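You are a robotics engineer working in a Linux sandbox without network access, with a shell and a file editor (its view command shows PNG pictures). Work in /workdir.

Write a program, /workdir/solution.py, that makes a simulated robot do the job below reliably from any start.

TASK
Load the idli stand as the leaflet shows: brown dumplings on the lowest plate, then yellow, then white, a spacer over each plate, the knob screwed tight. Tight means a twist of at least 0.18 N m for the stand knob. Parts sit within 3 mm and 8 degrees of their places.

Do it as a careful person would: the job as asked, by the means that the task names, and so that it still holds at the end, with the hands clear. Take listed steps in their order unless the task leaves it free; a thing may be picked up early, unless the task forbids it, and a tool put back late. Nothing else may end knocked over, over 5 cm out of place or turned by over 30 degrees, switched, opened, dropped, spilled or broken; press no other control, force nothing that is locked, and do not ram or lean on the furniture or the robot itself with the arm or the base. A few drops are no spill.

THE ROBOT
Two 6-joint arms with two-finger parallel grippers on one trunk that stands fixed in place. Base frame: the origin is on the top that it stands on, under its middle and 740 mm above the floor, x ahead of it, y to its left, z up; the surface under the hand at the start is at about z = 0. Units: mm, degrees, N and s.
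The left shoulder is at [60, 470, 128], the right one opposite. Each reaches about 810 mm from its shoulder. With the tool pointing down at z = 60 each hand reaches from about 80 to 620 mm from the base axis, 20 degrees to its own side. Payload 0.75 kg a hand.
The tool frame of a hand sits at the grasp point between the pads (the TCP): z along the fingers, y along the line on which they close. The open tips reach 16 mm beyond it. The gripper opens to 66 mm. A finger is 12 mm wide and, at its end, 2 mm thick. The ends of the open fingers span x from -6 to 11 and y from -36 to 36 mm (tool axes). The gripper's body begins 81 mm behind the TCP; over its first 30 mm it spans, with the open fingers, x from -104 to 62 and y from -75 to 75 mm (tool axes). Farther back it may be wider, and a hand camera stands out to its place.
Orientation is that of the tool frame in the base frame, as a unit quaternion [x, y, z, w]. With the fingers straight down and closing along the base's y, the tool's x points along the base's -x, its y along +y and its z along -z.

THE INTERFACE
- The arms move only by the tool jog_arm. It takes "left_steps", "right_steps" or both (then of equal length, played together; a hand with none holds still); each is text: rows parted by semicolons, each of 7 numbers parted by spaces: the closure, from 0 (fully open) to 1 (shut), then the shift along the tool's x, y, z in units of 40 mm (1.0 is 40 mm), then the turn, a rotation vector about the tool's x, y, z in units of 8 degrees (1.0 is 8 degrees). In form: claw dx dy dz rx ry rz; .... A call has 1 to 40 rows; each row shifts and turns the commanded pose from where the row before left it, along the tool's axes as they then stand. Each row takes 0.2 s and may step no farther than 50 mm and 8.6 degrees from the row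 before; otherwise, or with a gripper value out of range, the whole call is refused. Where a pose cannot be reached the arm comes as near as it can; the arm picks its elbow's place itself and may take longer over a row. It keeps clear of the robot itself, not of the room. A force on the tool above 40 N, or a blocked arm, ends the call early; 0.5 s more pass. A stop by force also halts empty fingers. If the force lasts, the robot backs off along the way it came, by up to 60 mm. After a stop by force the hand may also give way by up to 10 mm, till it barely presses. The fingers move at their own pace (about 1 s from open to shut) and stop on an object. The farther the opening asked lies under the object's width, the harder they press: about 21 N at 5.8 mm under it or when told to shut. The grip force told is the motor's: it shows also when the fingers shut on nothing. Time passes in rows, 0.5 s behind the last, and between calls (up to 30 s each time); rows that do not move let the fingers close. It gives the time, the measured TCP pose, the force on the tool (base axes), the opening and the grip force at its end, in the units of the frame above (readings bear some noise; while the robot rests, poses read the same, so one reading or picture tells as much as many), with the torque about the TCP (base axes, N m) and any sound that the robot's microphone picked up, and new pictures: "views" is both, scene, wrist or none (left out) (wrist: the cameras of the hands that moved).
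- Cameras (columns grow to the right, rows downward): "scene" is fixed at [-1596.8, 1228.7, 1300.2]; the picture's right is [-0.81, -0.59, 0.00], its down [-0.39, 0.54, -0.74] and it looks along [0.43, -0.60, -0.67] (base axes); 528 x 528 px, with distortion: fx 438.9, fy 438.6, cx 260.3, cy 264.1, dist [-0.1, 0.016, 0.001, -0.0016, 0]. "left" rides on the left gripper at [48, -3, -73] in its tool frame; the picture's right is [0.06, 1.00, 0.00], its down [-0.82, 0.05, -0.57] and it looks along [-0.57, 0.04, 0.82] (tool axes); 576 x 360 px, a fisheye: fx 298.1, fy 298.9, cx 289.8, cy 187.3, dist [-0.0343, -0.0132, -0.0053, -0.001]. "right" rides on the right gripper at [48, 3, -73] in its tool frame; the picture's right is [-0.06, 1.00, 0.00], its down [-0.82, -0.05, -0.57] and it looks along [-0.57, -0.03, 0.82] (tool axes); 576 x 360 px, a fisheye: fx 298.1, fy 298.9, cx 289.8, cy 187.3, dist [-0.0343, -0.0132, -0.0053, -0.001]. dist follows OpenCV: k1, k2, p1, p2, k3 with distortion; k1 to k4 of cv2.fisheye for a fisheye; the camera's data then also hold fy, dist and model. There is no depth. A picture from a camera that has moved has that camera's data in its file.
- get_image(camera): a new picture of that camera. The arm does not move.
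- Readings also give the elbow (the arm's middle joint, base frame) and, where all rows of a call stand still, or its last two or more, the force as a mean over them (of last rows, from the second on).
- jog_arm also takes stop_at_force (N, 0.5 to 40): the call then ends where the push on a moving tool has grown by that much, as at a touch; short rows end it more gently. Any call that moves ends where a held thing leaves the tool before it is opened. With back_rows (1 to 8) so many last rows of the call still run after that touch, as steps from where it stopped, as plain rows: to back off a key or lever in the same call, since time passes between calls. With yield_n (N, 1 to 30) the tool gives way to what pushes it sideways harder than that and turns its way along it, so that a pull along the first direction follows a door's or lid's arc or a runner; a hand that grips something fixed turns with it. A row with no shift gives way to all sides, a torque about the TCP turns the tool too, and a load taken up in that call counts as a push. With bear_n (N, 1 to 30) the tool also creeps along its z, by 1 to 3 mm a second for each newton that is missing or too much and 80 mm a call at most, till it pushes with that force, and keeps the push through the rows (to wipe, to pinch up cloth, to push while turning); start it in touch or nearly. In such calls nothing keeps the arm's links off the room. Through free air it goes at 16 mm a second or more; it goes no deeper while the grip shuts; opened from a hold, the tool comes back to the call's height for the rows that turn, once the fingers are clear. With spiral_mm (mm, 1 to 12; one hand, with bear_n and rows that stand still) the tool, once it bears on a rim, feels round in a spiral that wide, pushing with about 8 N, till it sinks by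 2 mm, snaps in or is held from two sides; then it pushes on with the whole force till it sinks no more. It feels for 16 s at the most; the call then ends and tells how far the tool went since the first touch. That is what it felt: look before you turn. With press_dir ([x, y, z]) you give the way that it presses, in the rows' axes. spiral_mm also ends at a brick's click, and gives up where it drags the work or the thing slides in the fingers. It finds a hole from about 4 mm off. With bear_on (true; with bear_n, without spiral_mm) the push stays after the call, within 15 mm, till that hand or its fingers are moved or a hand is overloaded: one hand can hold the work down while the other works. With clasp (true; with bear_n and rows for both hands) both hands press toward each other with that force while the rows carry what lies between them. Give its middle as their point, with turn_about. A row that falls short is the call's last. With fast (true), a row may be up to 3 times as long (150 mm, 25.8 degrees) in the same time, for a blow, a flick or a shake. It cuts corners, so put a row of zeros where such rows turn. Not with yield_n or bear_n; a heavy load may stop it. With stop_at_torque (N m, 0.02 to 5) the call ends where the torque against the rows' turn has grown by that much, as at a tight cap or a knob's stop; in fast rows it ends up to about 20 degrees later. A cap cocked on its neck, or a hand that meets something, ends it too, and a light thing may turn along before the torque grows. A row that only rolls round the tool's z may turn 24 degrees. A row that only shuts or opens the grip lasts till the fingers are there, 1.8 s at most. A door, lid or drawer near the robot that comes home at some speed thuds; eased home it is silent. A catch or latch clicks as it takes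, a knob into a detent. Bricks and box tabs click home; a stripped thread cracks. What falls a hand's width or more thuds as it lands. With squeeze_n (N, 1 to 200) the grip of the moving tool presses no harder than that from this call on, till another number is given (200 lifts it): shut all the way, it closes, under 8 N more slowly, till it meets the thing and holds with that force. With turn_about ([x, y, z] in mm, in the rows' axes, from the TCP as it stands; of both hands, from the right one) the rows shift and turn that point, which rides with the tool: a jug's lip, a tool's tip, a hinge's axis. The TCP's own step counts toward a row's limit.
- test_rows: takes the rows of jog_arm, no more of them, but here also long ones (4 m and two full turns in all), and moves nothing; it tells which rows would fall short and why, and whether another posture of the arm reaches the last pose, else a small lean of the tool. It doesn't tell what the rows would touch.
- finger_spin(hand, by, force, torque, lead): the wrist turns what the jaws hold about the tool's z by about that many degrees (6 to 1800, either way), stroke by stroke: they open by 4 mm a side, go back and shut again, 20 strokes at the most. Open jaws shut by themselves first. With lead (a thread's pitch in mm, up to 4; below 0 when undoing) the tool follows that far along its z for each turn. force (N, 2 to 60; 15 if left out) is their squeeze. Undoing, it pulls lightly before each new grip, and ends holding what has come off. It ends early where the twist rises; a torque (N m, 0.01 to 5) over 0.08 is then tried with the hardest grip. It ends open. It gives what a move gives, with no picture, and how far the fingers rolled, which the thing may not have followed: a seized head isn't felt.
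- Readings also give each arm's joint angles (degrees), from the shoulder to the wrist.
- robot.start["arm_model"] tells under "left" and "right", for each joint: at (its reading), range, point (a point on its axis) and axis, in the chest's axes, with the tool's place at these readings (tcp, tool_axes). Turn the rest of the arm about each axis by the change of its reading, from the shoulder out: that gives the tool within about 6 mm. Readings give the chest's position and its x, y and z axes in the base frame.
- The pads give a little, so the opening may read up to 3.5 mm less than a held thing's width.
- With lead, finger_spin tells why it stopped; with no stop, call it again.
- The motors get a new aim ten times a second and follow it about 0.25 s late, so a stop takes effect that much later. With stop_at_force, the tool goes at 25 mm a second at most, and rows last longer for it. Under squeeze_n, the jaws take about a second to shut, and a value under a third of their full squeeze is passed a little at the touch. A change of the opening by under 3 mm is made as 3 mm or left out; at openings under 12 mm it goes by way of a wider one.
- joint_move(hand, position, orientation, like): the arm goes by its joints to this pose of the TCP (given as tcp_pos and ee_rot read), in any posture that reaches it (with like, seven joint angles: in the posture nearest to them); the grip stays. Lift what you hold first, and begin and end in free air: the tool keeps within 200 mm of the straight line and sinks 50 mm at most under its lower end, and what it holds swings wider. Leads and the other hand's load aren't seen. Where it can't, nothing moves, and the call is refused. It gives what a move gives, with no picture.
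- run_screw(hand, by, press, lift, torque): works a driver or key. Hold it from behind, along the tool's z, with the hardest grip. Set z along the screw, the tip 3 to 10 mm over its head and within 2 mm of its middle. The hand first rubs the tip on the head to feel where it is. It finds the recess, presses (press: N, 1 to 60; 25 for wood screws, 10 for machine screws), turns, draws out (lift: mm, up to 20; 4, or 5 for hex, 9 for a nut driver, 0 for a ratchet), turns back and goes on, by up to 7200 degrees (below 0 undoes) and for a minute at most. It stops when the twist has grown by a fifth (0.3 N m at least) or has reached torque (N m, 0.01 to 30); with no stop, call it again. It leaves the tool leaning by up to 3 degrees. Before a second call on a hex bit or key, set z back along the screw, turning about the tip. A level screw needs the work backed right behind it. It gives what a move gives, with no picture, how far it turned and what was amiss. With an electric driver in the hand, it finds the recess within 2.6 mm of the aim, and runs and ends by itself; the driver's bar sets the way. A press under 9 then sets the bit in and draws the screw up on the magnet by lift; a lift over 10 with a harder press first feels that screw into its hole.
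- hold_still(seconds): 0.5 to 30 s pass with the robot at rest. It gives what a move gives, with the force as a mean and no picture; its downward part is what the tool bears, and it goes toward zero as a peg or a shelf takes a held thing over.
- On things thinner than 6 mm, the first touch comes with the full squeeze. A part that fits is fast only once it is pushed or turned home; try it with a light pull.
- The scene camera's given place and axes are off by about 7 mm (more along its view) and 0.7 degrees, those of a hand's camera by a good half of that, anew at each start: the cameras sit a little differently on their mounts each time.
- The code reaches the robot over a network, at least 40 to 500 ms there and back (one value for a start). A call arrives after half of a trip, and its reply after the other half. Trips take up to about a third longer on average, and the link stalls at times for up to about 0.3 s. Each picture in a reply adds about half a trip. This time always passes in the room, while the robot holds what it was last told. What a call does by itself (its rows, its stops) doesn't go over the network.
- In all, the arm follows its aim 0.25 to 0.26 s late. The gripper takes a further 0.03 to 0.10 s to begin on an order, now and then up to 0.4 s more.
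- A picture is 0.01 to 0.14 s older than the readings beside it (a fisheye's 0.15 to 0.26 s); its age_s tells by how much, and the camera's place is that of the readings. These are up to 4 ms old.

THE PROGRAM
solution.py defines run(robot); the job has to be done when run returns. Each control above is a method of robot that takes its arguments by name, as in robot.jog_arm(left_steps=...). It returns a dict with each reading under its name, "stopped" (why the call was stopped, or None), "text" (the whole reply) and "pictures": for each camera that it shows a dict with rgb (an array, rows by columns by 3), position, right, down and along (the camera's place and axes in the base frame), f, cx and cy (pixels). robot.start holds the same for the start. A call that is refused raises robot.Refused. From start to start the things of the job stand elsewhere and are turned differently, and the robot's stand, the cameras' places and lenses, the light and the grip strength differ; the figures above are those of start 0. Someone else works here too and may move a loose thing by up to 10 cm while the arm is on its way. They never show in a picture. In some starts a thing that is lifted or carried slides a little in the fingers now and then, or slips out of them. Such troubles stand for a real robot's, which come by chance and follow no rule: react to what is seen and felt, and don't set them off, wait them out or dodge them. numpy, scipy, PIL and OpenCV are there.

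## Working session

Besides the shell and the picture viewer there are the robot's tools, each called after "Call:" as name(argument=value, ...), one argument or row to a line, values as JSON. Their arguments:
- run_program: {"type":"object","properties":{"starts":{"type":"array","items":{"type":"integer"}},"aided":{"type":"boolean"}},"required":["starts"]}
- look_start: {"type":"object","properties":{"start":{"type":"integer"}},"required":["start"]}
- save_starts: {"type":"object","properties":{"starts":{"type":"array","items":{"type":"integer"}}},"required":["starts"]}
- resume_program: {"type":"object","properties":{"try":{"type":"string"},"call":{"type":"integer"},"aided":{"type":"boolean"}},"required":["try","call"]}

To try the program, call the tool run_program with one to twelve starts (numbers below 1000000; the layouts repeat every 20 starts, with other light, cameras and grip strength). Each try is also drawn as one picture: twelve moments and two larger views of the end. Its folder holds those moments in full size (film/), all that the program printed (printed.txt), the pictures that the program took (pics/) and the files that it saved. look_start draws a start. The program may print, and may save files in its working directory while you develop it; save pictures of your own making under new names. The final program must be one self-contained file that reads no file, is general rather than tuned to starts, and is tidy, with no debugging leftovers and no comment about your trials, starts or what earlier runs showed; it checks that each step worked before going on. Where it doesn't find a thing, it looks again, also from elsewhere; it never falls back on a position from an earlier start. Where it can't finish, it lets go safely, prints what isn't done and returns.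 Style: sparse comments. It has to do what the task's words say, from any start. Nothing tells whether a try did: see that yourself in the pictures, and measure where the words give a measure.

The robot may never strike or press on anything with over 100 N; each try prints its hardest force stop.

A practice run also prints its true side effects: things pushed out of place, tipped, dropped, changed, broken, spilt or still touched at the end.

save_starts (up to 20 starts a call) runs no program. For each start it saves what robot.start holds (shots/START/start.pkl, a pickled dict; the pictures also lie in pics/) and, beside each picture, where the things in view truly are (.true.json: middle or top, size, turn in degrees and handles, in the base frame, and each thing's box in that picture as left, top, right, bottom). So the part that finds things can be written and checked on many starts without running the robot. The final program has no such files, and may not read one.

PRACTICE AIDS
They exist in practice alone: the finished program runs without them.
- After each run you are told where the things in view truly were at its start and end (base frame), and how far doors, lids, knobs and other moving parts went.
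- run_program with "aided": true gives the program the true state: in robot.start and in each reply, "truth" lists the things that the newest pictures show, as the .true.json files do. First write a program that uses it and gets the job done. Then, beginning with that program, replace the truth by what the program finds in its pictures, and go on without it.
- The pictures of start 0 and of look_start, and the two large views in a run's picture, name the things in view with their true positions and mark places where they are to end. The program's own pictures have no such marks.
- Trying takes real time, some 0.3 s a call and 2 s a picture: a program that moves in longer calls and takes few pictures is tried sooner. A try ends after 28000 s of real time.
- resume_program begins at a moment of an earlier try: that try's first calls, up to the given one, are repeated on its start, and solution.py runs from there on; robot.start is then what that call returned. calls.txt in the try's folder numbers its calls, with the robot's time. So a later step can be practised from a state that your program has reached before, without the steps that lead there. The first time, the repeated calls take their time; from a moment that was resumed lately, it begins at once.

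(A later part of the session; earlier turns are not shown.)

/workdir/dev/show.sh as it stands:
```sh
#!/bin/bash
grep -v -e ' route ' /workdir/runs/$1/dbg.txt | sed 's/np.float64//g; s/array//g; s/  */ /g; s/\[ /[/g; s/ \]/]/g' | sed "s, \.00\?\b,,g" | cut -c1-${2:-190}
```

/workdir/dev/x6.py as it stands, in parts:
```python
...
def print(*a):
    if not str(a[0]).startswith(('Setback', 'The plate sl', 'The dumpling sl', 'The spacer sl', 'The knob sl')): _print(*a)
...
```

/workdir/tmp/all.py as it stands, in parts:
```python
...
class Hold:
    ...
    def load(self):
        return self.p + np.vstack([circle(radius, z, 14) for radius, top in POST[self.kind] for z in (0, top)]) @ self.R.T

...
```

```bash
cd /workdir && cat src/h_scene.py
```

```text
# ---------------------------------------------------------------- the bench

ROBOT = [(0, 0, 58, 100), (0, 0, 28, 900), *((x, y, 75, 190) for x, y, _ in SHOULDER.values())]
PARK = {"left": np.array([250.0, 330, 250, -35, 0]), "right": np.array([270.0, -330, 250, 35, 0])}
SEEN_BY = {"left": ("finger", "plate", "stand"), "right": ("finger", "plate", "stand", "dumpling", "spacer", "knob")}
NEEDED = {"stand": 1, "plate": 3, "brown": 3, "yellow": 3, "white": 3, "spacer": 3, "knob": 1}
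SHADES = {"brown": np.array([4.62, 0.25, -0.22]), "yellow": np.array([4.93, 0.21, -0.84]), "white": np.array([5.32, 0.03, -0.11])}
HEADINGS = np.arange(-220.0, 221.0, 5.0)


def best(values):
    return np.unravel_index(values.argmax(), values.shape)


class Bench:
    """What is known of the things on the bench, and the ways to look at them and to move among them."""

    def __init__(self, robot):
        self.robot = robot
        self.left, self.right = Arm(robot, "left"), Arm(robot, "right")
        self.loose, self.stack, self.views, self.places, self.dismissed, self.misses = [], [], [], [], [], []
        self.hints, self.leaflet, self.cast, self.bias, self.yaw = {}, 465.0, np.zeros(3), None, 0.0
        self.dice = np.random.default_rng(2)

    def all(self, kind):
        return [thing for thing in self.loose if thing.kind == kind]

    def name(self, thing):
        """A dumpling's colour, or the kind of another thing."""
        if thing.kind != "dumpling":
            return thing.kind
        return min(SHADES, key=lambda name: norm((SHADES[name] + self.cast - thing.shade) * [0.25, 1, 0.6]))

    def surplus(self, name):
        return sum(self.name(thing) == name for thing in self.loose + self.stack) - NEEDED[name]

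    @property
    def top(self):
        """The highest plate on the stand, or the bare stand."""
        return [thing for thing in self.stack if thing.kind in ("stand", "plate")][-1]

    @property
    def filling(self):
        """The dumplings in the highest plate's wells."""
        return [thing for thing in self.stack[self.stack.index(self.top):] if thing.kind == "dumpling"]

    def screens(self, thing):
        """The parts on the rod that may hide a dumpling on the top plate."""
        above = self.stack[self.stack.index(self.top):] if thing.kind == "dumpling" and self.stack else []
        return [part for part in above if part.kind in ("spacer", "knob")]

    def axis(self, z):
        return np.r_[self.stack[0].p[:2], z]

    def off_axis(self, p):
        return norm(p - self.axis(p[2])) if self.stack else np.inf

    def stranded(self, thing):
        """Whether a loose thing has come to lie on the top plate."""
        return thing in self.loose and thing.floor > TRAY_FLOOR + 12 and self.off_axis(thing.middle) < 80

    def overlaps(self, thing):
        """Whether this is a loose plate with its rim over or under a plate on the stand."""
        return thing.kind == "plate" and self.off_axis(thing.p) < 152 and self.top.kind == "plate"

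    def cramped(self, thing):
        """Whether a thing calls for a narrow grip that passes close by its neighbours."""
        return thing.kind in SMALL and thing in self.loose and (self.stranded(thing) or thing.troubles > 3)

    def opening(self, thing):
        """How far the fingers open to take a thing."""
        grip = GRIP[thing.kind]
        return grip.most + 3 if self.cramped(thing) else grip.wide

    def other(self, arm):
        return self.left if arm is self.right else self.right

    def arm_for(self, kind):
        return self.left if kind == "plate" else self.right

    def forget(self, thing):
        self.hints[thing.kind] = thing.p.copy()
        for things in (self.loose, self.stack):
            if thing in things:
                things.remove(thing)

    def doubt(self, thing, reason):
        """Break off the step, and mark a thing for a close look; the stand gets one after every setback."""
        if thing.kind != "stand":
            self.forget(thing)
            self.loose.append(thing)
            thing.doubtful, thing.troubles = True, thing.troubles + 1
        raise Trouble("the %s %s" % (thing.kind, reason))

    # Moving

    def room(self, arm, without=()):
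        posts = [post for thing in self.loose + self.stack if thing not in without for post in posts_of(thing)]
        if not self.stack and not self.all("stand") and not self.right.hold:
            posts.append((340, -30, 190, ROD_TOP))
        return Room(posts + ROBOT, self.leaflet, self.other(arm))

    def travel(self, arm, goal, opening=None):
        """Go to a stance by a free way; the fingers close before it, or open after it."""
        if opening is not None and arm.width > opening + 2:
            arm.grip(opening)
        room, hand = self.room(arm), hand_points(arm.width, arm.hold.load if arm.hold else None)
        route = room.route(arm, arm.stance(), np.array(goal, float), hand)
        if route is None:
            raise Trouble("there is no free way for the %s hand" % arm.side)
        dbg('route', arm.side, len(route), np.array(goal))
        for start, end in zip(route, route[1:]):
            gap = room.clearance(arm, arm.line(start, end), hand).min()
            arm.go(end, np.clip(7 * gap, 80, 150 if arm.hold else 200))
        if opening is not None and arm.width < opening - 2:
            arm.grip(opening)

    def viewpoint(self, arm, target, heading, pitch, distance):
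        """The free stance nearest to the wish from which the target shows in the open part of the picture."""
        changes = [0, -15, 15, -35, 35], [0, 6, -6, 12, 20, 30, 40], [0, 25, 50, 90, 140, -30, -70], [0, 7, 14, -7]
        grid = np.stack(np.meshgrid(*changes), -1).reshape(-1, 4)
        grid = grid[np.argsort(np.abs(grid) @ [1 / 15, 1 / 6, 1 / 25, 1 / 8])]
        heading += bearing(target - SHOULDER[arm.side])
        headings, pitches, distances, slants = (grid + [heading, pitch, distance, 21]).T
        offsets = distances[:, None] * turn(1, np.radians(-slants))[..., 2] + [48, 0, -73]
        stances = np.c_[target - np.einsum("nij,nj->ni", facing(headings, pitches), offsets), headings, pitches]
        room, hand = self.room(arm), hand_points(FULL_OPEN)
        for stance in stances[(joint_room(arm.joints(stances)) > 1.5) & (stances[:, 2] > target[2] + 75)]:
            if room.clearance(arm, arm.joints(stance), hand)[0] > 22:
                return stance
        raise Trouble("there is no place for the %s hand to look from" % arm.side)

    def look_at(self, arm, target, heading, pitch, distance):
        """A view of the target, or None. The heading counts from the line between the shoulder and the target."""
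        try:
            self.travel(arm, self.viewpoint(arm, np.array(target, float), heading, pitch, distance), FULL_OPEN)
        except Trouble:
            dbg('no view', arm.side, np.array(target), heading, pitch, distance)
            return None
        return arm.look()

    def merits(self, arm, thing, without, rise, pitches=None):
        """How well each pitch and heading suits a grip on a thing that is also to be raised. A grip that has failed counts less."""
        grip = GRIP[thing.kind]
        pitches = np.array(grip.pitches if pitches is None else pitches)
        grasps = grasp_at(thing, HEADINGS, pitches[:, None]).reshape(-1, 5)
        raised = grasps + rise * RAISE
        if rise > 60:
            grasps[:, 2] = np.maximum(grasps[:, 2], ROD_TOP - 100)
        q = arm.joints(np.array([grasps, ahead(grasps, -grip.approach), raised]))
        fit = (joint_room(q) > 0).all(0) & (np.abs(np.diff(q, axis=0)) < 1.3).all((0, 2))
        fit &= np.abs(grasps[:, 3] - np.degrees(q[0, :, 0])) < 175
        room = self.room(arm, without)
        tall = room.posts[:, 3] > thing.floor + (15 if thing.kind in SMALL else 11)
        room.posts = room.posts[tall & (norm(room.posts[:, :2] - thing.p[:2], axis=1) < 360)]
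        merit = np.full(len(grasps), -np.inf)
        if fit.any():
            opening, least = (grip.most + 1, 0) if self.cramped(thing) else (grip.wide - 6, 6)
            gap = np.min([room.clearance(arm, angles[fit], hand_points(opening), floor=-10) for angles in q], 0)
            swing, _, bend, twist, wrist, roll = np.abs(np.moveaxis(np.degrees(q[:, fit]), -1, 0))
            strain = np.maximum([swing - 64, np.abs(bend - 82) - 54, 30 - wrist], 0).sum(0) / 5 + twist / 40 + roll / 90
            merit[fit] = np.where(gap > least, np.minimum(gap, 16) - strain.max(0), -np.inf)
        if thing.kind == "plate":
            merit -= 20 * np.abs(facing(grasps[:, 3], 0)[..., 1] @ thing.R[:, 2])
        for p, heading in self.misses:
            merit -= 8 * (norm(p - thing.middle) < 25) * np.cos(np.radians(grasps[:, 3] - heading))**2
        return merit.reshape(-1, len(HEADINGS)) - 0.2 * np.arange(len(pitches))[:, None]

    def choose(self, arm, thing, target, rise):
        """Headings for taking a thing and for setting it at the target, and the pitch for both."""
        take, put = (self.merits(arm, at, [thing] + self.stack[:int(self.off_axis(at.p) < 5)], height)
                     for at, height in ((thing, 45), (target, rise)))
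        total = take[:, :, None] + put[:, None, :]
        twist = HEADINGS - HEADINGS[:, None]
        if thing.kind in ("plate", "stand"):
            total[:, np.abs(wrap(twist + thing.yaw - target.yaw, 120 if thing.kind == "plate" else 720)) > 2.6] = -np.inf
        k, i, j = best(total - np.abs(twist) / 120)
        dbg('choose', arm.side, thing.kind, take[k, i], put[k, j], HEADINGS[i], HEADINGS[j], GRIP[thing.kind].pitches[k])
        if not np.isfinite(total[k, i, j]):
            raise Trouble("the %s hand has no good grip on the %s" % (arm.side, thing.kind))
        return HEADINGS[i], HEADINGS[j], GRIP[thing.kind].pitches[k]

    # Finding the loose things

    def survey(self):
        """Look over the bench from many places, which also tells the arms' errors."""
        calibration = Calibration([self.left, self.right])

        def study(arm, target, heading, pitch, distance):
            view = self.look_at(arm, target, heading, pitch, distance)
            if view:
                self.views.append(view)
                calibration.study(view, 27, SEEN_BY[arm.side])
                calibration.solve()
                self.loose = calibration.believed(1)

        for arm in (self.left, self.right):
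            arm.follow(np.linspace(arm.q, arm.joints(PARK[arm.side]), 30)[1:], 200)
            arm.learn(np.abs(arm.way) > 0.9, 0.6)
        study(self.left, (270, 310, 16), 27, -20, 320)
        study(self.left, (340, 180, 16), -4, -15, 320)
        study(self.left, (330, -20, 0), 0, 5, 320)
        plates = sorted((t.p for t in self.all("plate")), key=lambda p: p[1]) or [(320, 250, 4)]
        for k, heading, pitch in ((0, -15, 30), (0, -60, -20), (1, 25, 20), (2, 75, 0), (2, -40, -25)):
            study(self.left, plates[k % len(plates)], heading, pitch, 185)
        self.travel(self.left, PARK["left"])
        study(self.right, (290, -290, 20), -38, -20, 320)
        study(self.right, (400, -270, 20), -30, -15, 300)
        middle = np.median([t.p for t in self.all("dumpling")] or [(310, -275, 4)], 0)
        for shift, heading, pitch in (((110, -30, 0), -92, -5), ((20, 50, 0), -24, 0), ((100, 0, 0), 34, 15), ((90, -20, 0), 70, -20)):
            study(self.right, middle + shift, heading, pitch, 200)
        study(self.right, (280, 140, 0), 10, 20, 300)
        study(self.right, (330, -20, 0), 6, 5, 310)
        calibration.marks, calibration.sightings = [], []
        for view in self.views:
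            view.update()
            calibration.study(view, 8, SEEN_BY[view.arm.side])
        calibration.solve()
        self.loose = calibration.believed(2)
        self.stack = self.all("stand")
        self.loose = [t for t in self.loose if t.kind != "stand"]
        self.loose = [t for t in self.loose if t.kind != "dumpling" or all(norm(t.p - k.p) > 20 for k in self.all("knob"))]
        self.leaflet = np.median([t.p[0] for t in self.all("spacer")] or [420]) + 45
        self.cast = np.median([t.shade - SHADES[self.name(t)] for t in self.all("dumpling")] or [self.cast], 0)
        self.places = [Thing(t.kind, t.p) for t in self.loose]
        self.prune(self.views)

    def prune(self, views):
        """Where too many things of a sort are known, forget those whose places now show empty."""
        for thing in list(self.loose):
            if self.surplus(self.name(thing)) > 0:
                fits = [fit_outline(view, thing, [1.5, 1.5, 0, 0, 0, 0]) for view in views
                        if view.arm is self.arm_for(thing.kind) and norm(view.p - thing.p) < 330]
                scores = [fit.score for fit in fits if fit.seen > 0.8]
                dbg('prune', thing.kind, thing.p, np.array(scores))
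                if scores and scores[-1] < 0.4:
                    self.forget(thing)

    def strangers(self, view, kind):
        """What may be things of this kind that are not known yet, on the top plate or on the bench."""
        found = []
        plates = [thing for thing in self.stack if thing.kind == "plate"]
        if plates and kind in SMALL:
            found = [t for t in suspects(view, kind, self.top.p[2] + 5) if 15 < self.off_axis(t.p) < 76]
        for thing in suspects(view, kind, TRAY_FLOOR):
            ray = (thing.middle - view.p) / (thing.middle - view.p)[2]
            hidden = any(self.off_axis(view.p + ray * (plate.p[2] + SHEET - view.p[2])) < 76 for plate in plates)
            if not hidden and (thing.p[0] < self.leaflet or abs(thing.p[1]) > 330):
                found.append(thing)
        known = [t.middle for t in self.loose + self.stack + self.dismissed if (t.kind in SMALL) == (kind in SMALL)]
        return [t for t in found if all(norm(np.cross(p - view.p, unit(t.middle - view.p))) > 20 for p in known)]

    def look_round(self, thing, sides=((0, -8), (-55, 12), (55, 12))):
        arm, start = self.arm_for(thing.kind), self.dice.uniform(-15, 15)
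        views = [self.look_at(arm, thing.middle, start + heading, pitch, 190) for heading, pitch in sides]
        return [view.hide(self.screens(thing)) for view in views if view]

    def examine(self, thing):
        """Look at a doubtful thing from several sides; note how it stands or lies, or forget it."""
        views = self.look_round(thing)
        found = len(views) > 1 and (plate_pose if thing.kind == "plate" else small_pose)(views, thing)
        if found and found.lying and thing.kind == "dumpling":
            views += self.look_round(found, ((115, 20), (-115, 20)))
            found = small_pose(views, found) or found
        dbg('examine', thing.kind, thing.p, len(views), *([found.p, found.floor, found.tilt, found.lean, found.score, found.shade, tr(found)] if found else []))
        others = [other for other in self.loose + self.stack if other is not thing]
        if not found or found.floor < -8 or any(norm(found.middle - other.middle) < 12 for other in others):
            self.forget(thing)
            self.dismissed.append(thing)
            return False
        thing.p, thing.R, thing.shade, thing.doubtful = found.p, found.R, found.shade, False
        self.prune(views)
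        return True

    def search(self, kind):
        """Look for a missing thing, first where it was last known and then farther round."""
        arm, self.dismissed = self.arm_for(kind), []
        usual = {"plate": (300, 250, 0), "stand": (340, -30, 0)}.get(kind, (330, -240, 0))
        hint = self.hints.get(kind, np.array(usual)) * [1, 1, 0]
        for k, spot in enumerate(hint + np.vstack([np.zeros((2, 3)), circle(110, 0, 6), circle(220, 0, 9)])):
            spot = np.r_[np.clip(spot[0], 140, self.leaflet), spot[1], self.top.p[2] if self.off_axis(spot) < 76 else 10]
            view = self.look_at(arm, spot, (-35, 40)[k % 2] + self.dice.uniform(-15, 15), -8, 270)
            for thing in self.strangers(view, kind)[:4] if view else []:
                if kind == "stand":
                    self.stack = [thing]
                    return
                self.loose.append(thing)
                thing.doubtful = True
                if self.examine(thing):
                    return
        raise Trouble("a %s is not to be found" % kind)

    def bare(self, points):
        """Whether most pictures show at these points the colour that the table has round the stand."""
        ring = np.vstack([values[seen, 1:] for values, seen in (view.sample(self.axis(0) + circle(72)) for view in self.views)])
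        samples = [view.sample(points) for view in self.views]
        votes = sum(seen * np.where(norm(values[..., 1:] - np.median(ring, 0), axis=-1) < 0.3, 1, -1) for values, seen in samples)
        return (votes > 0) | (norm(points - self.axis(0), axis=-1) < 66)

    # Keeping track of the stand

    def sight(self, view):
        """The top plate or the bare stand as a view shows it, or None."""
        top = self.top
        z, radius, part = (2, 60, OUTLINE["stand"][0]) if top.kind == "stand" else (SHEET, 76, circle(76, SHEET, 96))
        found = fit_outline(view, top, [2, 2, 0, 0, 0, 0], [part])
        if found.score < 0.7:
            for middle, _ in round_things(view, top.p[2] + z, radius, False, 0.25)[:4]:
                loose = any(norm(np.cross(plate.at(SHEET * UP) - view.p, unit(middle - view.p))) < 25 for plate in self.all("plate"))
                if not loose and norm((middle - top.p)[:2]) < 125 and abs(tint(view, middle + circle(0.75 * radius))[1]) < 0.25:
                    other = fit_outline(view, Thing(top.kind, middle - z * UP, top.R), [2, 2, 0, 0, 0, 0], [part])
                    found = other if other.score > found.score + 0.1 else found
        holes = top.kind == "plate" and fit_holes(view, found)
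        if not holes and (found.score < 0.55 or found.seen < 0.3):
            dbg('no sight', view.arm.side, found.score, found.seen)
            return None
        if top.kind == "plate":
            start = Thing("plate", [*(holes or found).p[:2], top.p[2]], turn(2, np.radians((holes or found).yaw)))
            found = fit_outline(view, start, [1, 1, 0, 1.2, 1.2, 1])
        dbg('sight', view.arm.side, top.kind, found.p - top.p, found.score, found.seen, found.yaw, holes and int(holes.score), holes and holes.p[2] - top.p[2], tr(found))
        return found

    def adopt(self, found):
        """Take the stand's place from a sighting of its top. If it has been moved far, all of it has turned alike."""
        top, shift = self.top, (found.at(14 * UP) - self.axis(0))[:2]
        if norm(shift) > 8:
            self.yaw += found.yaw - top.yaw
        for p in [thing.p for thing in self.stack] + [p for p in self.hints.values() if self.off_axis(p) < 30]:
            p[:2] += shift
        top.p, top.R = found.p, found.R
        for dumpling in self.filling:
            dumpling.p, dumpling.R = top.at(WELLS[dumpling.well]), top.R

    def note_top(self, view):
        """Take the stand's place from a view, if that shows it."""
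        found = self.sight(view)
        if found:
            self.adopt(found)
        return bool(found)

    def locate(self, arm):
        """Look at the stand from close by and note where it is; gives the view."""
        for heading, pitch, distance in ((0, 0, 240), (-35, 0, 320), (35, -10, 340)):
            view = self.look_at(arm, self.top.p, heading, pitch, distance)
            if view and self.note_top(view):
                return view
        if len(self.stack) == 1:
            self.forget(self.stack[0])
        raise Trouble("the stand is not to be seen")

    def stand_by(self, arm):
        """Put an idle hand out of the way, where it has the stand in view."""
        stance = self.viewpoint(arm, self.top.p, 0, 22, 480)
        if norm(stance - arm.stance()) > 25:
            self.travel(arm, stance, FULL_OPEN)

    def glance(self, arm):
        """Look at the stand from afar, and follow it if it has been moved."""
        self.stand_by(arm)
        seen = self.sight(arm.look())
        if seen and norm(seen.p - self.top.p) > 8:
            self.adopt(seen)

    def prepare(self, arm):
        """Locate the stand for the working hand, and note how differently the idle hand sees it; gives the close view."""
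        self.stand_by(self.other(arm))
        view = self.locate(arm)
        seen = self.sight(self.other(arm).look())
        self.bias = seen.p - self.top.p if seen and norm(seen.p - self.top.p) < 15 else None
        return view

    def watch(self, arm, most):
        """Follow the stand with the idle hand's camera; gives how far it has moved, and breaks off if that is too far."""
        found = self.bias is not None and self.sight(arm.look())
        moved = norm(found.p - self.bias - self.top.p) if found else 0.0
        if moved > 3:
            self.adopt(Thing(found.kind, found.p - self.bias, found.R))
        dbg('watch', moved)
        if moved > most:
            raise Trouble("the stand has been moved")
        return moved
```

```bash
cd /workdir && cat src/i_hand.py; cat dev/rec.py; cat dev/x3.py
```

```text
# ---------------------------------------------------------------- taking and leaving

TIPPING = np.array([-46, -38, -20, 0, 20, 38, 45, 52])
CLEAR_HEIGHT = 220.0
ROD = [lathe((100, 4), (ROD_TOP, 4))]


class Hands(Bench):
    """Picks things up, sets them down, stands fallen ones up and gets the hands free after a setback."""

    def refind(self, view, thing):
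        """A thing as a close view shows it, or None. A dumpling that shows poorly is also looked at from the sides."""
        spread = [2, 2, 0, 0, 0, 2 if thing.kind == "plate" else 8 * (thing.kind == "knob" or thing.lying)]
        found = fit_outline(view.hide(self.screens(thing)), thing, spread)
        if thing.kind == "dumpling" and 0.25 < found.score < 0.58:
            dbg('poor', found.p - thing.p, found.score, tr(found))
            stance = view.arm.stance()
            found = fit_outline(self.look_round(thing) or view, thing, spread)
            self.travel(view.arm, stance, view.width)
        dbg('refind', thing.kind, found.p - thing.p, found.score, found.seen, tr(found))
        return found if found.score > 0.45 else None

    def review(self, view, thing):
        """Take a thing's place from the last view before the grip, and make sure that nothing has been put beside it."""
        if thing.kind == "stand":
            rod = fit_outline(view, thing, [1.5, 1.5, 0, 0, 0, 0], ROD)
            dbg('rod', rod.p - thing.p, rod.score)
            if rod.score < 0.5:
                self.doubt(thing, "is not where it was")
            thing.score = rod.score
            return
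        found = self.refind(view, thing)
        if not found or norm(found.p - thing.p) > 7:
            self.doubt(thing, "is not where it was")
        thing.p[:2], thing.R, thing.score = found.p[:2], found.R, found.score
        for kind in SMALL if thing.kind in SMALL else ():
            for other in self.strangers(view, kind):
                if norm(other.p - thing.p) < 90:
                    self.doubt(other, "beside it is new there")

    def close_in(self, arm, thing, stance):
        """Bring the open fingers round a thing, and see on the way that it is still there."""
        arm.go(ahead(stance, -36), 70)
        for distance in (27, 18, 0):
            view = arm.look()
            found = fit_outline(view.hide(self.screens(thing)), thing, [2, 2, 0, 0, 0, 0], ROD if thing.kind == "stand" else None)
            dbg('close in', thing.kind, distance, found.p - thing.p, thing.score, found.score, found.seen, fit_outline(view, shifted(thing, np.r_[30 * view.tool_R[:, 1] * [1, 1, 0], 0, 0, 0], thing.p), [2, 2, 0, 0, 0, 0], ROD if thing.kind == "stand" else None).score, tr(found))
            if found.score < 0.55 * thing.score or norm(found.p - thing.p) > 7:
                self.doubt(thing, "is no longer where it was")
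            arm.creep(ahead(stance, -distance))
        arm.settle(1.0)

    def grasp(self, arm, thing, stance):
        grip, opening = GRIP[thing.kind], arm.width
        self.close_in(arm, thing, stance)
        arm.grip(0, grip.squeeze)
        dbg('shut', arm.width, arm.miss())
        if not grip.least < arm.width < grip.most:
            arm.grip(opening)
            self.doubt(thing, "was missed by the fingers")
        self.forget(thing)
        arm.hold = Hold(arm, thing)

    def take(self, arm, thing, heading, pitch, lift=45.0):
        self.travel(arm, ahead(grasp_at(thing, heading, pitch), -65), self.opening(thing))
        self.review(arm.look(), thing)
        grasp = grasp_at(thing, heading, pitch)
        self.misses.append((thing.middle, heading))
        self.grasp(arm, thing, grasp)
        if self.overlaps(thing) and thing.at(circle(76, SHEET))[:, 2].max() < self.top.p[2] + SHEET:
            away = thing.p - self.axis(thing.p[2])
            grasp[:3] += (162 - norm(away)) * unit(away)
            arm.go(grasp + 3 * RAISE, 40, free=False)
        arm.go(grasp + lift * RAISE, 80)
        arm.learn(np.abs(arm.way) > 0.9, 0.6)
        if thing.kind != "stand":
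            arm.hold.measure()
        self.misses.pop()

    def fetch(self, arm, thing, target, rise, lift=45.0):
        """Pick a thing up in a grip that suits the target; gives the heading for setting it down."""
        heading, then, pitch = self.choose(arm, thing, target, rise)
        if thing.kind == "knob":
            heading += wrap(thing.yaw + 22.5 - heading, 45)
        self.take(arm, thing, heading, pitch, lift)
        return then

    def draw(self, arm, end):
        """Move straight toward a stance, as far as there is room."""
        stances = np.linspace(arm.stance(), end, 15)
        gaps = self.room(arm).clearance(arm, arm.joints(stances), hand_points(arm.width, arm.hold.load if arm.hold else None))
        count = np.argmin(np.r_[gaps[1:] > min(gaps[0], 4) - 2.5, False])
        dbg('draw short', count, gaps) if count < 14 else None
        if count:
            arm.go(stances[count], 80)
            arm.learn(np.abs(arm.way) > 0.9, 0.5)

    def leave(self, arm, things, p=None):
        """Let the held thing join these things, upright at p or else in doubt, and draw the fingers back."""
        thing, now, grip = arm.hold.taken, arm.hold.thing(), GRIP[arm.hold.kind]
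        dbg('leave', thing.kind, now.p - (0 if p is None else p), 'miss', arm.miss(), tr(now))
        thing.p, thing.R = (now.p, now.R) if p is None else (np.array(p, float), turn(2, np.radians(now.yaw)))
        thing.doubtful = p is None
        arm.grip(grip.loose)
        arm.hold = None
        things.append(thing)
        self.draw(arm, ahead(arm.stance(), -grip.approach))

    def set_down(self, arm, place, heading, pitch):
        self.travel(arm, arm.hold.resting(place, heading, pitch) + 30 * RAISE)
        arm.hold.measure()
        arm.creep(arm.hold.resting(place, heading, pitch) + 1.5 * RAISE)
        arm.settle(1.5, 1.5)
        self.leave(arm, self.loose)

    def set_stand(self, place, heading):
        arm = self.right
        arm.go(arm.hold.stance(place + 20 * UP, heading), 70)
        arm.settle(2.0)
        arm.go(arm.hold.stance(place - 5 * UP, heading), 30)
        self.leave(arm, self.stack, place)

    def vacancies(self, arm, thing, pitches):
        """The places on the tray that have fallen free, and the merits of the grips there."""
        kinds = SMALL if thing.kind in ("spacer", "knob") else [thing.kind]
        places = [Thing(thing.kind, place.p) for place in self.places if place.kind in kinds]
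        others = np.array([post for other in self.loose + self.stack if other is not thing for post in posts_of(other)])
        radius = POST[thing.kind][0][0] + 3
        places = [place for place in places if (norm(others[:, :2] - place.p[:2], axis=1) - others[:, 2]).min() > radius]
        if not places:
            raise Trouble("there is no free place for the %s" % thing.kind)
        return [place.p for place in places], np.array([self.merits(arm, place, [thing], 35, pitches) for place in places])

    def threaded(self, hold):
        p = hold.thing().p
        return self.off_axis(p) < 14 and p[2] < ROD_TOP

    def put_back(self, arm):
        hold = arm.hold
        if hold.kind == "stand":
            self.set_stand(hold.taken.p, arm.stance()[3])
            return
        if self.threaded(hold):
            arm.go(hold.stance(self.axis(ROD_TOP + 18), arm.stance()[3]), 60)
        pitch = np.clip(wrap(hold.stance(UP, 0)[4]), TIPPING[0], TIPPING[-1])
        places, merits = self.vacancies(arm, hold.taken, [pitch])
        k, _, j = best(merits - np.abs(HEADINGS - arm.stance()[3]) / 60)
        if not np.isfinite(merits.max()):
            raise Trouble("the %s can't be put back" % hold.kind)
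        self.set_down(arm, places[k], HEADINGS[j], pitch)

    def clear_away(self, plate):
        """Take a plate that has come to lie against the stand back to its tray."""
        plate.troubles += 1
        heading, _, pitch = self.choose(self.left, plate, plate, 45)
        self.take(self.left, plate, heading, pitch)
        self.put_back(self.left)

    def take_off(self, thing):
        """Move a thing from the top plate to the tray; the left hand does it if the right one can't."""
        square = np.abs(wrap(thing.lean - HEADINGS, 180 if 35 < thing.tilt < 150 else 45)) < 2.6
        for arm in (self.right, self.left):
            self.travel(self.other(arm), PARK[self.other(arm).side])
            take = self.merits(arm, thing, [thing], 45, TIPPING) - np.where(square, 0, 3 if thing.kind == "dumpling" else np.inf)
            places, put = self.vacancies(arm, thing, TIPPING)
            total = take[..., None] + np.minimum(put.max((0, 2)), 5) - np.abs(TIPPING - TIPPING[:, None, None]) / 20
            first, i, second = best(total)
            k, j = best(put[:, second] - np.abs(HEADINGS - HEADINGS[i]) / 120)
            dbg('take off', arm.side, thing.kind, thing.middle, thing.tilt, thing.lean, total.max(), HEADINGS[i], TIPPING[first], places[k], HEADINGS[j], TIPPING[second])
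            if np.isfinite(total.max()):
                self.take(arm, thing, HEADINGS[i], TIPPING[first])
                self.set_down(arm, places[k], HEADINGS[j], TIPPING[second])
                self.travel(arm, PARK[arm.side])
                return
        raise Trouble("the %s can't be taken off the plate" % thing.kind)

    def stand_up(self, thing):
        """Turn a fallen thing up by taking it from one side and leaving it from the other, or first lay it where that can be done."""
        arm = self.right
        take = self.merits(arm, thing, [thing], 45, TIPPING)
        places, put = self.vacancies(arm, thing, TIPPING)
        off = thing.lean - HEADINGS
        square = np.abs(wrap(off, 180)) < 2.6
        swing = np.cos(np.radians(off))[:, None] * (TIPPING - TIPPING[:, None])[:, None]
        rest = np.abs(thing.tilt - 90 * (thing.tilt > 150) - swing)
        able = square[:, None] & (rest < (33 if thing.kind == "dumpling" else 16))
        total = np.where(able, take[..., None] + put.max((0, 2)) - rest, -np.inf)
        if np.isfinite(total.max()):
            first, i, second = best(total)
            k, j = best(put[:, second] - np.abs(HEADINGS - HEADINGS[i]) / 120)
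        else:
            leans = np.arange(0, 360, 5)
            forward_, backward = (np.abs(wrap(HEADINGS - leans[:, None] - half)) < 1 for half in (0, 180))
            later = np.maximum(np.where(forward_, put[:, :1], -np.inf), np.where(backward, put[:, -1:], -np.inf)).max(2)
            later = later[:, np.round((off[:, None] + HEADINGS) / 5).astype(int) % len(leans)]
            take = take - np.where(square, 0, 5 if thing.kind == "dumpling" else np.inf)
            total = take[:, :, None] + put[:, :, None] + later[:, None] - np.abs(HEADINGS - HEADINGS[:, None]) / 120
            k, first, i, j = best(total)
            second = first
        dbg('stand up', thing.kind, thing.tilt, thing.lean, total.max(), HEADINGS[i], TIPPING[first], places[k], HEADINGS[j], TIPPING[second])
        if not np.isfinite(total.max()):
            raise Trouble("the fallen %s can't be taken" % thing.kind)
        self.take(arm, thing, HEADINGS[i], TIPPING[first])
        self.set_down(arm, places[k], HEADINGS[j], TIPPING[second])

    def recover(self):
        """Get both hands empty and above everything."""
        for arm in (self.right, self.left):
            arm.note(self.robot.hold_still(seconds=1.0))
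            if arm.hold and not arm.hold.firm:
                print("The %s slipped out of the fingers." % arm.hold.kind)
                self.hints[arm.hold.kind], arm.hold = arm.hold.thing().p, None
            if arm.hold:
                self.put_back(arm)
            elif arm.closure == 1 and arm.width > 4:
                arm.grip(arm.width + 14)
            if arm.stance()[2] < CLEAR_HEIGHT - 5:
                self.draw(arm, arm.stance() + (CLEAR_HEIGHT - arm.stance()[2]) * RAISE)

    def retire(self):
        """Park the hands; what one still holds is lowered as far as there is room and let go."""
        for arm in (self.right, self.left):
            with suppress(Trouble, self.robot.Refused):
                self.travel(arm, np.r_[PARK[arm.side][:4], arm.stance()[4] if arm.hold else 0])
            if arm.hold:
                with suppress(Trouble, self.robot.Refused):
                    self.draw(arm, arm.stance() - arm.hold.thing().floor * RAISE)
                with suppress(Trouble, self.robot.Refused):
                    self.leave(arm, self.loose)
import pickle as _pickle, time as _time, traceback as _tb
class Rec:
    def __init__(s, robot):
        s.r = robot; s.start = robot.start; s.Refused = robot.Refused; s.log = [('start', {}, robot.start)]; s.t = 0; s.base = 0; s.truth = robot.start.get('truth')
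    def __getattr__(s, n):
        f = getattr(s.r, n)
        def g(**kw):
            d = f(**kw); s.log.append((n, kw, d)); s.t = d.get('t', s.t); s.truth = d.get('truth') or s.truth; return d
        return g
    def save(s): _pickle.dump(s.log, open('log.pkl', 'wb'))
_out = []
def dbg(*a):
    line = ' '.join(np.array2string(np.asarray(x), precision=2, suppress_small=True, max_line_width=200) if isinstance(x, np.ndarray) else ('%.2f' % x if isinstance(x, float) else str(x)) for x in a)
    _out.append('%3d %6.1f %s' % (len(REC.log) - 1, REC.t, line) if REC else line)
REC = None
def dev_run(robot, fn):
    global REC
    REC = Rec(robot)
    try: fn(REC)
    except Exception: dbg(_tb.format_exc()); print(_tb.format_exc()[-600:])
    finally:
        REC.save(); open('dbg.txt', 'w').write('\n'.join(_out) + '\n')
_MID = {'stand': 92, 'plate': 14, 'spacer': 11, 'knob': 11.5, 'dumpling': 18.7}
_G = [1 + 0j, 0j]
def _kind(t): return next((k for k in ('knob', 'stand', 'plate', 'spacer', 'dumpling') if k in t['name']), None)
def _mine(t):
    c = _G[0] * complex(*t['centre'][:2]) + _G[1]; return np.array([c.real, c.imag, t['centre'][2]])
def gauge(job):
    things = job.loose + job.stack
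    REC.log[0][2]['errors'] = {'left': job.left.errors, 'right': job.right.errors}
    first = {}
    for n, kw, d in REC.log:
        for t in d.get('truth') or []: first[(t['name'], tuple(t['centre']))] = t
    A = []
    for th in things:
        T = [t for t in first.values() if _kind(t) == th.kind]
        if T:
            t = min(T, key=lambda t: norm(np.array(t['centre'][:2]) - th.p[:2]))
            if norm(np.array(t['centre'][:2]) - th.p[:2]) < 14: A.append((complex(*t['centre'][:2]), complex(*th.p[:2])))
    if len(A) > 3:
        A = np.array(A); _G[:] = np.linalg.lstsq(np.c_[A[:, 0], np.ones(len(A))], A[:, 1], rcond=None)[0]
    dbg('survey', {k: sum(t.kind == k for t in things) for k in _MID}, 'matched', len(A), 'cast', job.cast)
def tr(thing):
    T = [t for t in REC.truth or [] if _kind(t) == thing.kind]
    c = thing.at([0, 0, _MID[thing.kind]])
    if not T: return 'T?'
    t = min(T, key=lambda t: norm(_mine(t) - c)); e = _mine(t) - c
    yaw = ' y%.0f' % wrap(t['yaw'] + 90 - thing.yaw + np.degrees(np.angle(_G[0])), 120) if thing.kind == 'plate' else ''
    return 'T(%.1f %.1f %.1f%s t%d)' % (*e, yaw, t['tilt']) if norm(e) < 130 else 'T?'
def seated(d, plate):
    try:
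        T = REC.truth
        D = min((t for t in T if 'dumpl' in t['name']), key=lambda t: norm(np.array(t['centre']) - d.p - [0, 0, 19]))
        P = min((t for t in T if 'plate' in t['name']), key=lambda t: norm(np.array(t['centre']) - plate.p - [0, 0, 14]))
        W = np.array(P['centre']) + WELLS @ turn(2, np.radians(P['yaw'] + 90)).T
        e = min((np.array(D['centre']) - w for w in W), key=norm)
        return '%s off %.1f %.1f z %d tilt %d' % (D['name'][:5], e[0], e[1], D['centre'][2], D['tilt'])
    except Exception: return '?'
_snaps = {}
def _plain(t): return t and dict(vars(t))
def _thing(d):
    if not d: return None
    t = Thing(d['kind'], d['p']); vars(t).update(d); return t
def snap(job):
    if job.left.hold or job.right.hold or not job.places: return
    state = {k: v for k, v in vars(job).items() if k not in ('robot', 'left', 'right', 'views', 'loose', 'stack', 'places', 'dismissed')}
    _snaps[len(REC.log) - 1 + REC.base] = _pickle.dumps(dict(state=state, G=list(_G), loose=[_plain(t) for t in job.loose], stack=[_plain(t) for t in job.stack], places=[_plain(t) for t in job.places],
        arms={a.side: {k: getattr(a, k) for k in ('errors', 'closure', 'command', 'goal', 'way')} for a in (job.left, job.right)}))
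    dbg('SNAP', len(REC.log) - 1 + REC.base, len(job.stack))
    _pickle.dump(_snaps, open('snaps.pkl', 'wb'))
def restore(robot, blob, base):
    import base64
    s = _pickle.loads(base64.b64decode(blob)); job = Job(robot); vars(job).update(s['state']); _G[:] = s['G']; REC.base = base
    job.loose, job.stack, job.places = ([_thing(d) for d in s[k]] for k in ('loose', 'stack', 'places'))
    for a in (job.left, job.right): vars(a).update(s['arms'][a.side])
    REC.log[0][2]['errors'] = {'left': job.left.errors, 'right': job.right.errors}
    return job

def knobs():
    if not REC.truth: return ""
    d = REC.r.get_image(camera='scene'); REC.log.append(('get_image', {}, {'truth': d.get('truth')}))
    return [(t['name'][5:10], t['centre'], t['yaw'], t['tilt']) for t in d.get('truth') or [] if 'stand' in t['name'] or 'plate' in t['name'] and t['centre'][2] > 120] if REC.truth else ''
_run = run
def run(robot): dev_run(robot, _run)
```

```bash
cd /workdir && cat > dev/t90.py <<'EOF'
import sys,pickle,numpy as np,glob
for run in sys.argv[1:]:
    log=pickle.load(open(f'/workdir/runs/{run}/log.pkl','rb'))
    last={}; hist={}
    for k,(n,kw,d) in enumerate(log):
        T=d.get('truth') or []
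        for t in T: last[t['name']]=(k,t)
        for t in T:
            if 'dumpl' in t['name'] and t['centre'][2]>35:
                ps=[p for p in T if 'plate' in p['name'] and abs(p['centre'][2]+8-t['centre'][2])<4]
                if not ps: continue
                p=ps[0]; a=np.radians(p['yaw']+150+120*np.arange(3))
                e=np.c_[t['centre'][0]-p['centre'][0]-41*np.cos(a),t['centre'][1]-p['centre'][1]-41*np.sin(a)]
                e=e[np.hypot(*e.T).argmin()]
                if np.hypot(*e)<12: hist.setdefault(t['name'],[]).append((k,*e,p['yaw']))
    print(run,len(log))
    for n,h in sorted(hist.items()):
        h=np.array(h); out=[]
        for lo in range(0,len(log),100):
            m=h[(h[:,0]>=lo)&(h[:,0]<lo+100)]
            if len(m): out.append('%d:%.1f'%(lo//100,np.hypot(*np.median(m[:,1:3],0))))
        print('  %-22s'%n[:22],' '.join(out))
    del log
EOF
timeout 500 python3 dev/t90.py 056_start409 056_start418 049_start310 049_start311 049_start312
```

```text
056_start409 1152
  brown dumpling         1:0.9 2:1.1 3:0.1 4:0.9 5:0.9 6:0.9 7:0.9 8:0.9 9:1.4 10:1.5 11:2.1
  white dumpling         7:2.1 8:1.1 9:1.1 10:1.1 11:1.0
  yellow dumpling        4:1.6 5:0.7 6:0.2 7:1.2 8:1.0 9:2.0 10:1.7 11:1.4
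056_start418 967
  brown dumpling         1:0.8 2:0.7 3:0.7 4:0.7 5:0.6 6:0.9 7:0.9 8:0.7 9:0.3
  white dumpling         6:0.8 7:0.8 8:0.7 9:0.7
  yellow dumpling        4:1.2 5:0.7 6:0.7 7:0.7 8:0.3 9:0.4
049_start310 1044
  brown dumpling         1:1.6 2:1.0 3:1.0 4:1.0 5:1.0 6:1.0 7:1.0 8:1.0 9:0.6 10:0.5
  white dumpling         6:0.6 7:0.8 8:0.4 9:0.5 10:0.4
  yellow dumpling        4:1.0 5:0.9 6:0.9 7:0.9 8:1.1 9:0.4 10:0.7
049_start311 937
  brown dumpling         1:0.0 2:0.5 3:0.5 4:0.5 5:0.5 6:1.0 7:0.2 8:0.2 9:0.4
  white dumpling         5:1.0 6:0.9 7:1.2 8:1.1 9:1.7
  yellow dumpling        3:0.8 4:0.3 5:0.3 6:0.3 7:0.4 8:0.1 9:1.0
049_start312 1166
  brown dumpling         1:1.6 2:1.6 3:1.5 4:1.5 5:1.6 6:0.5 7:1.0 8:1.0 9:1.0 10:0.1 11:0.9
  white dumpling         7:1.4 8:0.6 9:0.8 10:0.7 11:0.3
  yellow dumpling        3:1.2 4:0.8 5:0.6 6:0.4 7:1.8 8:1.5 9:1.5 10:1.3 11:0.2
```

```bash
cd /workdir && dev/show.sh 056_start418 | sed -n 62,90p; grep -n "route" runs/056_start418/dbg.txt | awk '$2>=140 && $2<=165' | head -20
```

```text
138 194.4 sight right plate [-0.04 0.46 0.] 0.64 0.74 -152.27 5 -1.14 T(-0.8 0.3 0.0 y-1 t3)
138 194.4 refind dumpling [-0.33 -1.07 0.] 0.72 1.00 T(-1.1 0.3 0.6 t3)
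138 194.4 RESULT brown [-0.33 -1.07 0.] brown off -0.5 -0.6 z 40 tilt 3
138 194.4 SNAP 138 3
138 194.4 choose right dumpling 15.24 8.45 40.00 105.00 -10
143 202.8 refind dumpling [0.31 -0.02 0.] 0.91 1.00 T(-0.6 -0.2 0.3 t0)
146 206.1 close in dumpling 27 [-0.27 0.11 0.] 0.91 0.85 1.00 0.19 T(-0.3 -0.3 0.3 t0)
147 207.5 creep right 1.49 [1.2 -1.11 1.48]
149 208.6 close in dumpling 18 [-0.42 -0.1 0.] 0.91 0.82 1.00 0.21 T(-0.2 -0.1 0.3 t0)
150 210.0 creep right 0.57 [1. -1.22 0.58]
152 211.2 close in dumpling 0 [-0.39 -0.02 0.] 0.91 0.81 1.00 0.29 T(-0.2 -0.2 0.3 t0)
153 212.7 creep right 0.53 [0.86 -1.24 0.57]
154 213.9 creep right -0.21 [1.13 -1.46 -0.2]
154 213.9 settle right [1.13 -1.46 -0.2]
155 214.7 settled 1
156 217.1 shut 31.90 [0.9 0.62 -0.02]
159 219.9 inhand dumpling [-0.43 -0.3 2.17] [-0. 0. -0.] 0.62 0.62 T(-0.4 -0.1 3.0 t0)
159 219.9 SETBACK there is no free way for the right hand 
163 226.5 inhand dumpling [-0.18 0.22 0.79] [-0. 0. 0.] 0.63 0.63 T(-0.6 -0.6 3.2 t0)
164 228.1 creep right 1.04 [0. 0.31 1.04]
165 229.5 creep right 0.18 [-0.35 0.76 0.18]
166 231.0 creep right 0.26 [0. -0.39 0.26]
166 231.0 settle right [0. -0.39 0.26]
166 231.0 settled 0
166 231.0 leave dumpling [285.67 -300.24 5.76] miss [0. -0.39 -0.] T(-0.3 0.1 2.5 t0)
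172 239.4 sight left plate [0.6 -0.06 0.] 0.55 1.00 -152.42 5 1.82 T(-1.1 0.6 0.0 y-0 t3)
172 239.4 SNAP 172 3
184 255.5 small 1.12
184 255.5 examine dumpling [285.67 -300.24 5.76] 3 [285.88 -300.63 4.29] 4.29 0.00 20.58 1.12 [4.57 0.31 -0.27] T(-0.5 0.4 0.0 t0)
62:101  151.7 route right 2 [267.9  -82.3  171.06  61.8    0.  ]
66:107  158.1 route right 2 [ 233.52 -216.1    90.78   30.    -15.  ]
```

```bash
cd /workdir && cat dev/pm.py; cat dev/lib.py | head -40; ls shots | tr '\n' ' '; ls runs/055_start409/pics/*.png | wc -l; tail -3 runs/055_start409/calls.txt
```

```text
import sys,glob,cv2,numpy as np,json,os
run=sys.argv[1]; lo,hi=int(sys.argv[2]),int(sys.argv[3]); cam=sys.argv[4] if len(sys.argv)>4 else ''
fs=[f for f in sorted(glob.glob(f'/workdir/runs/{run}/pics/*{cam}.png')) if lo<=int(os.path.basename(f).split('_')[0])<=hi]
ims=[]
for f in fs:
    im=cv2.imread(f); j=json.load(open(f[:-4]+'.json'))
    cv2.putText(im,os.path.basename(f)[:-4]+' '+str([int(v) for v in j['position']]),(5,20),0,0.6,(0,255,255),2); ims.append(im)
cols=2 if len(ims)<=4 else 3 if len(ims)<=12 else 4
while len(ims)%cols: ims.append(np.zeros_like(ims[0]))
im=np.vstack([np.hstack(ims[i:i+cols]) for i in range(0,len(ims),cols)])
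s=min(1,1500/im.shape[1]); cv2.imwrite('/workdir/tmp/m.png',cv2.resize(im,None,fx=s,fy=s,interpolation=cv2.INTER_AREA)); print(len(fs))
import sys, glob, pickle, os
import numpy as np, cv2
np.set_printoptions(precision=2, suppress=True, linewidth=170)
_src = ''.join(open(f).read() for f in sorted(glob.glob('/workdir/src/*.py')))
open('/workdir/tmp/all.py', 'w').write(_src)
def dbg(*a): pass
tr = seated = lambda *a: ''
exec(compile(_src, '/workdir/tmp/all.py', 'exec'))
class FakeRobot:
    def __init__(s, start): s.start = start
def replay(run, cals=None):
    """-> arms, [(call index, View, truth)]"""
    log = pickle.load(open(f'/workdir/runs/{run}/log.pkl', 'rb'))
    arms = {n: Arm(FakeRobot(log[0][2]), n) for n in ('left', 'right')}; out = []; truth = None
    if cals:
        for n in arms: arms[n].errors = cals[n].copy()
    for i, (n, kw, d) in enumerate(log):
        truth = d.get('truth') or truth
        if 'left_tcp_pos' in d:
            for a in arms.values(): a.note(d)
        for c, p in (d.get('pictures') or {}).items():
            if c != 'scene' and n != 'start':
                v = View(arms[c], p); v.rgb = p['rgb']; v.call = i; v.truth = truth; v.pic = p; out.append(v)
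    return arms, out, log
def crop(v, P, half, scale, draw=()):
    c = np.round(v.project(P)).astype(int) if len(P) == 3 else np.array(P, int)
    M = np.array([[scale, 0, (half - c[0] + .5) * scale - .5], [0, scale, (half - c[1] + .5) * scale - .5]], float)
    im = cv2.warpAffine(v.rgb, M, (int(2 * half * scale),) * 2, flags=cv2.INTER_CUBIC)
    for k, pts in enumerate(draw):
        pts = np.atleast_2d(pts); uv = v.project(pts) if pts.shape[1] == 3 else pts
        for u in uv @ M[:, :2].T + M[:, 2]: cv2.circle(im, (int(u[0] * 8), int(u[1] * 8)), 8, [(255, 0, 0), (0, 255, 255), (255, 0, 255), (0, 0, 255)][k % 4], -1, cv2.LINE_AA, 3)
    return im
def mont(ims, cols, name='m', scale=1):
    ims = list(ims)
    while len(ims) % cols: ims.append(np.zeros_like(ims[0]))
    im = np.vstack([np.hstack(ims[i:i + cols]) for i in range(0, len(ims), cols)])
    if scale != 1: im = cv2.resize(im, None, fx=scale, fy=scale, interpolation=cv2.INTER_AREA)
    cv2.imwrite(f'/workdir/tmp/{name}.png', im[:, :, ::-1])
def circ(c, r, n=24):
    a = np.linspace(0, 2 * np.pi, n, endpoint=False); return np.array(c, float) + r * np.c_[np.cos(a), np.sin(a), 0 * a]
0 1 10 11 12 13 14 15 16 17 18 19 2 3 303 306 4 5 6 7 8 9 270
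1349 1966.7 s get_image
1350 1969.5 s jog_arm
1351 1972.0 s jog_arm
```

View /workdir/runs/055_start409/film.png

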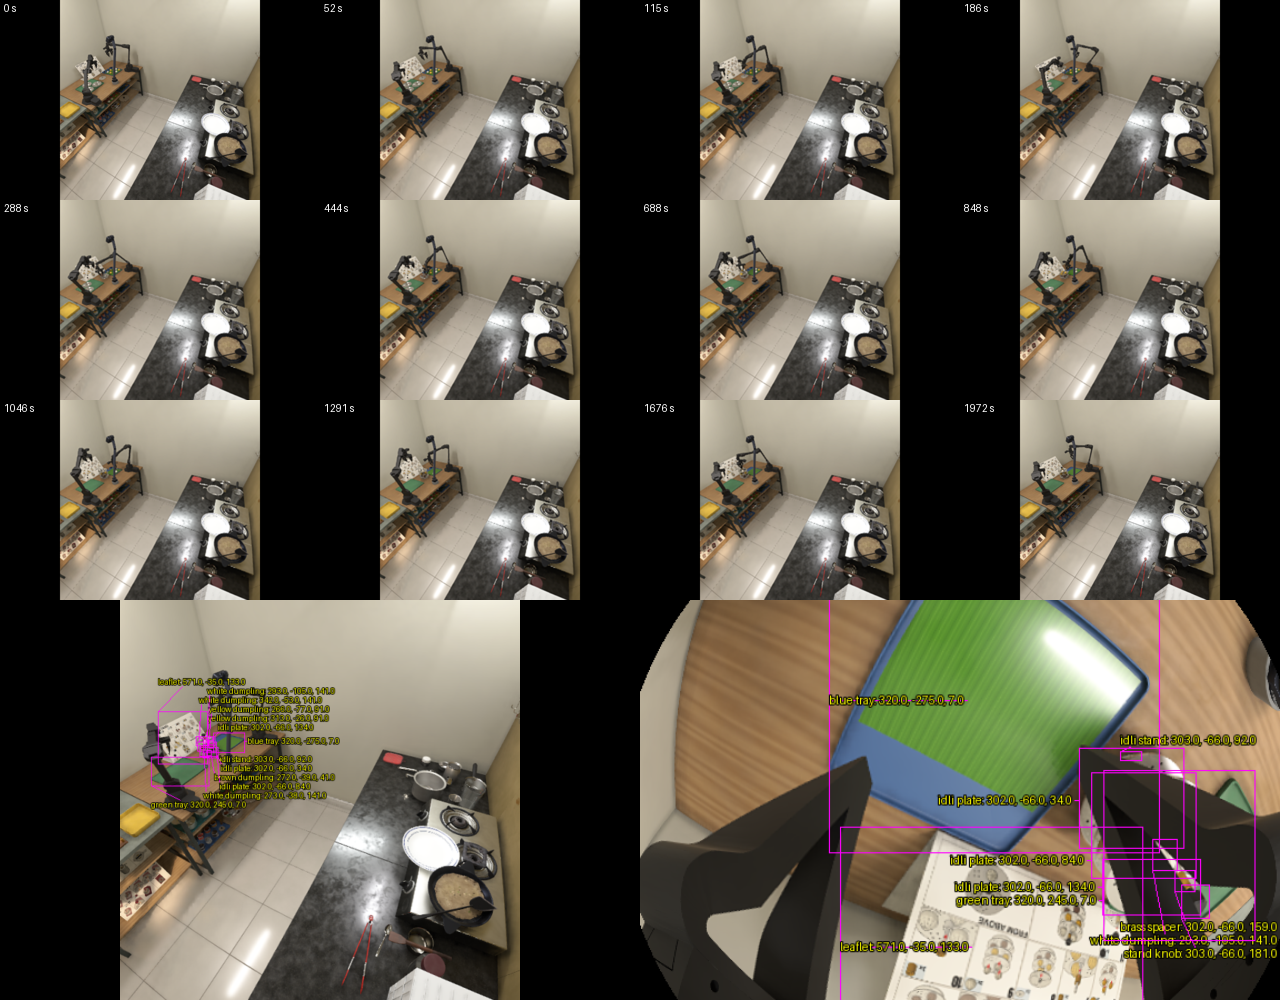

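```bash
cd /workdir && cat > dev/t91.py <<'EOF'
import sys,glob,cv2,numpy as np,json,os
run=sys.argv[1]; lo,hi,step=map(int,sys.argv[2:5])
fs=[f for f in sorted(glob.glob(f'/workdir/runs/{run}/pics/*.png')) if lo<=int(os.path.basename(f).split('_')[0])<=hi][::step]
ims=[]
for f in fs:
    im=cv2.resize(cv2.imread(f),(240,150),interpolation=cv2.INTER_AREA)
    cv2.putText(im,os.path.basename(f)[:5],(3,16),0,0.55,(0,255,255),2); ims.append(im)
cols=7
while len(ims)%cols: ims.append(np.zeros_like(ims[0]))
cv2.imwrite('/workdir/tmp/m.png',np.vstack([np.hstack(ims[i:i+cols]) for i in range(0,len(ims),cols)])); print(len(fs))
EOF
python3 dev/t91.py 055_start409 90 230 2
```

```text
13
```

View /workdir/tmp/m.png

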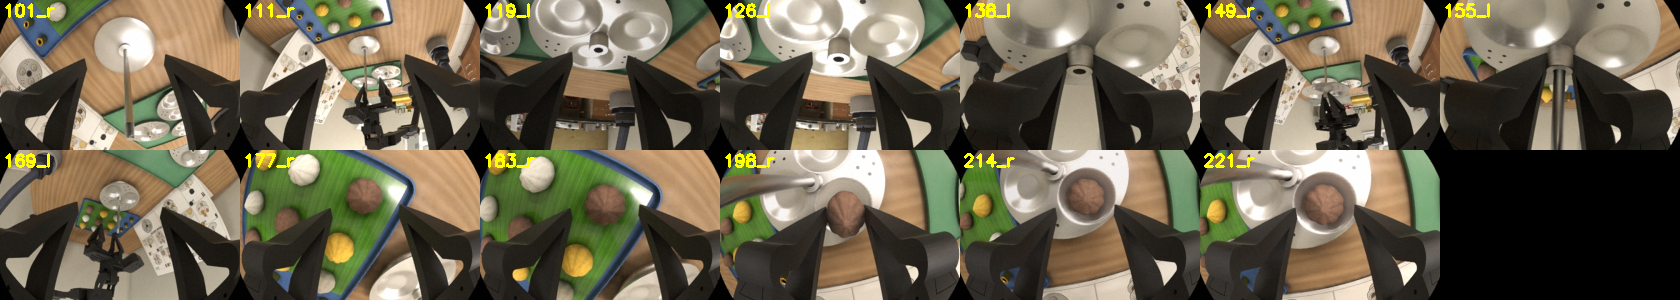

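```bash
cd /workdir && cmp solution.py tmp/final_v3.py && echo "solution = final_v3"; python3 - <<'EOF'
import re
s=open('/workdir/dev/t91.py').read()
s=s.replace("fs=[f for f in sorted(glob.glob(f'/workdir/runs/{run}/pics/*.png')) if","fs=[f for f in sorted(glob.glob(f'/workdir/runs/{run}/pics/*.png'),key=lambda f:int(os.path.basename(f).split('_')[0])) if").replace("os.path.basename(f)[:5]","os.path.basename(f)[:6]")
open('/workdir/dev/t91.py','w').write(s)
EOF
python3 dev/t91.py 055_start409 560 920 1
```

```text
solution = final_v3
76
```

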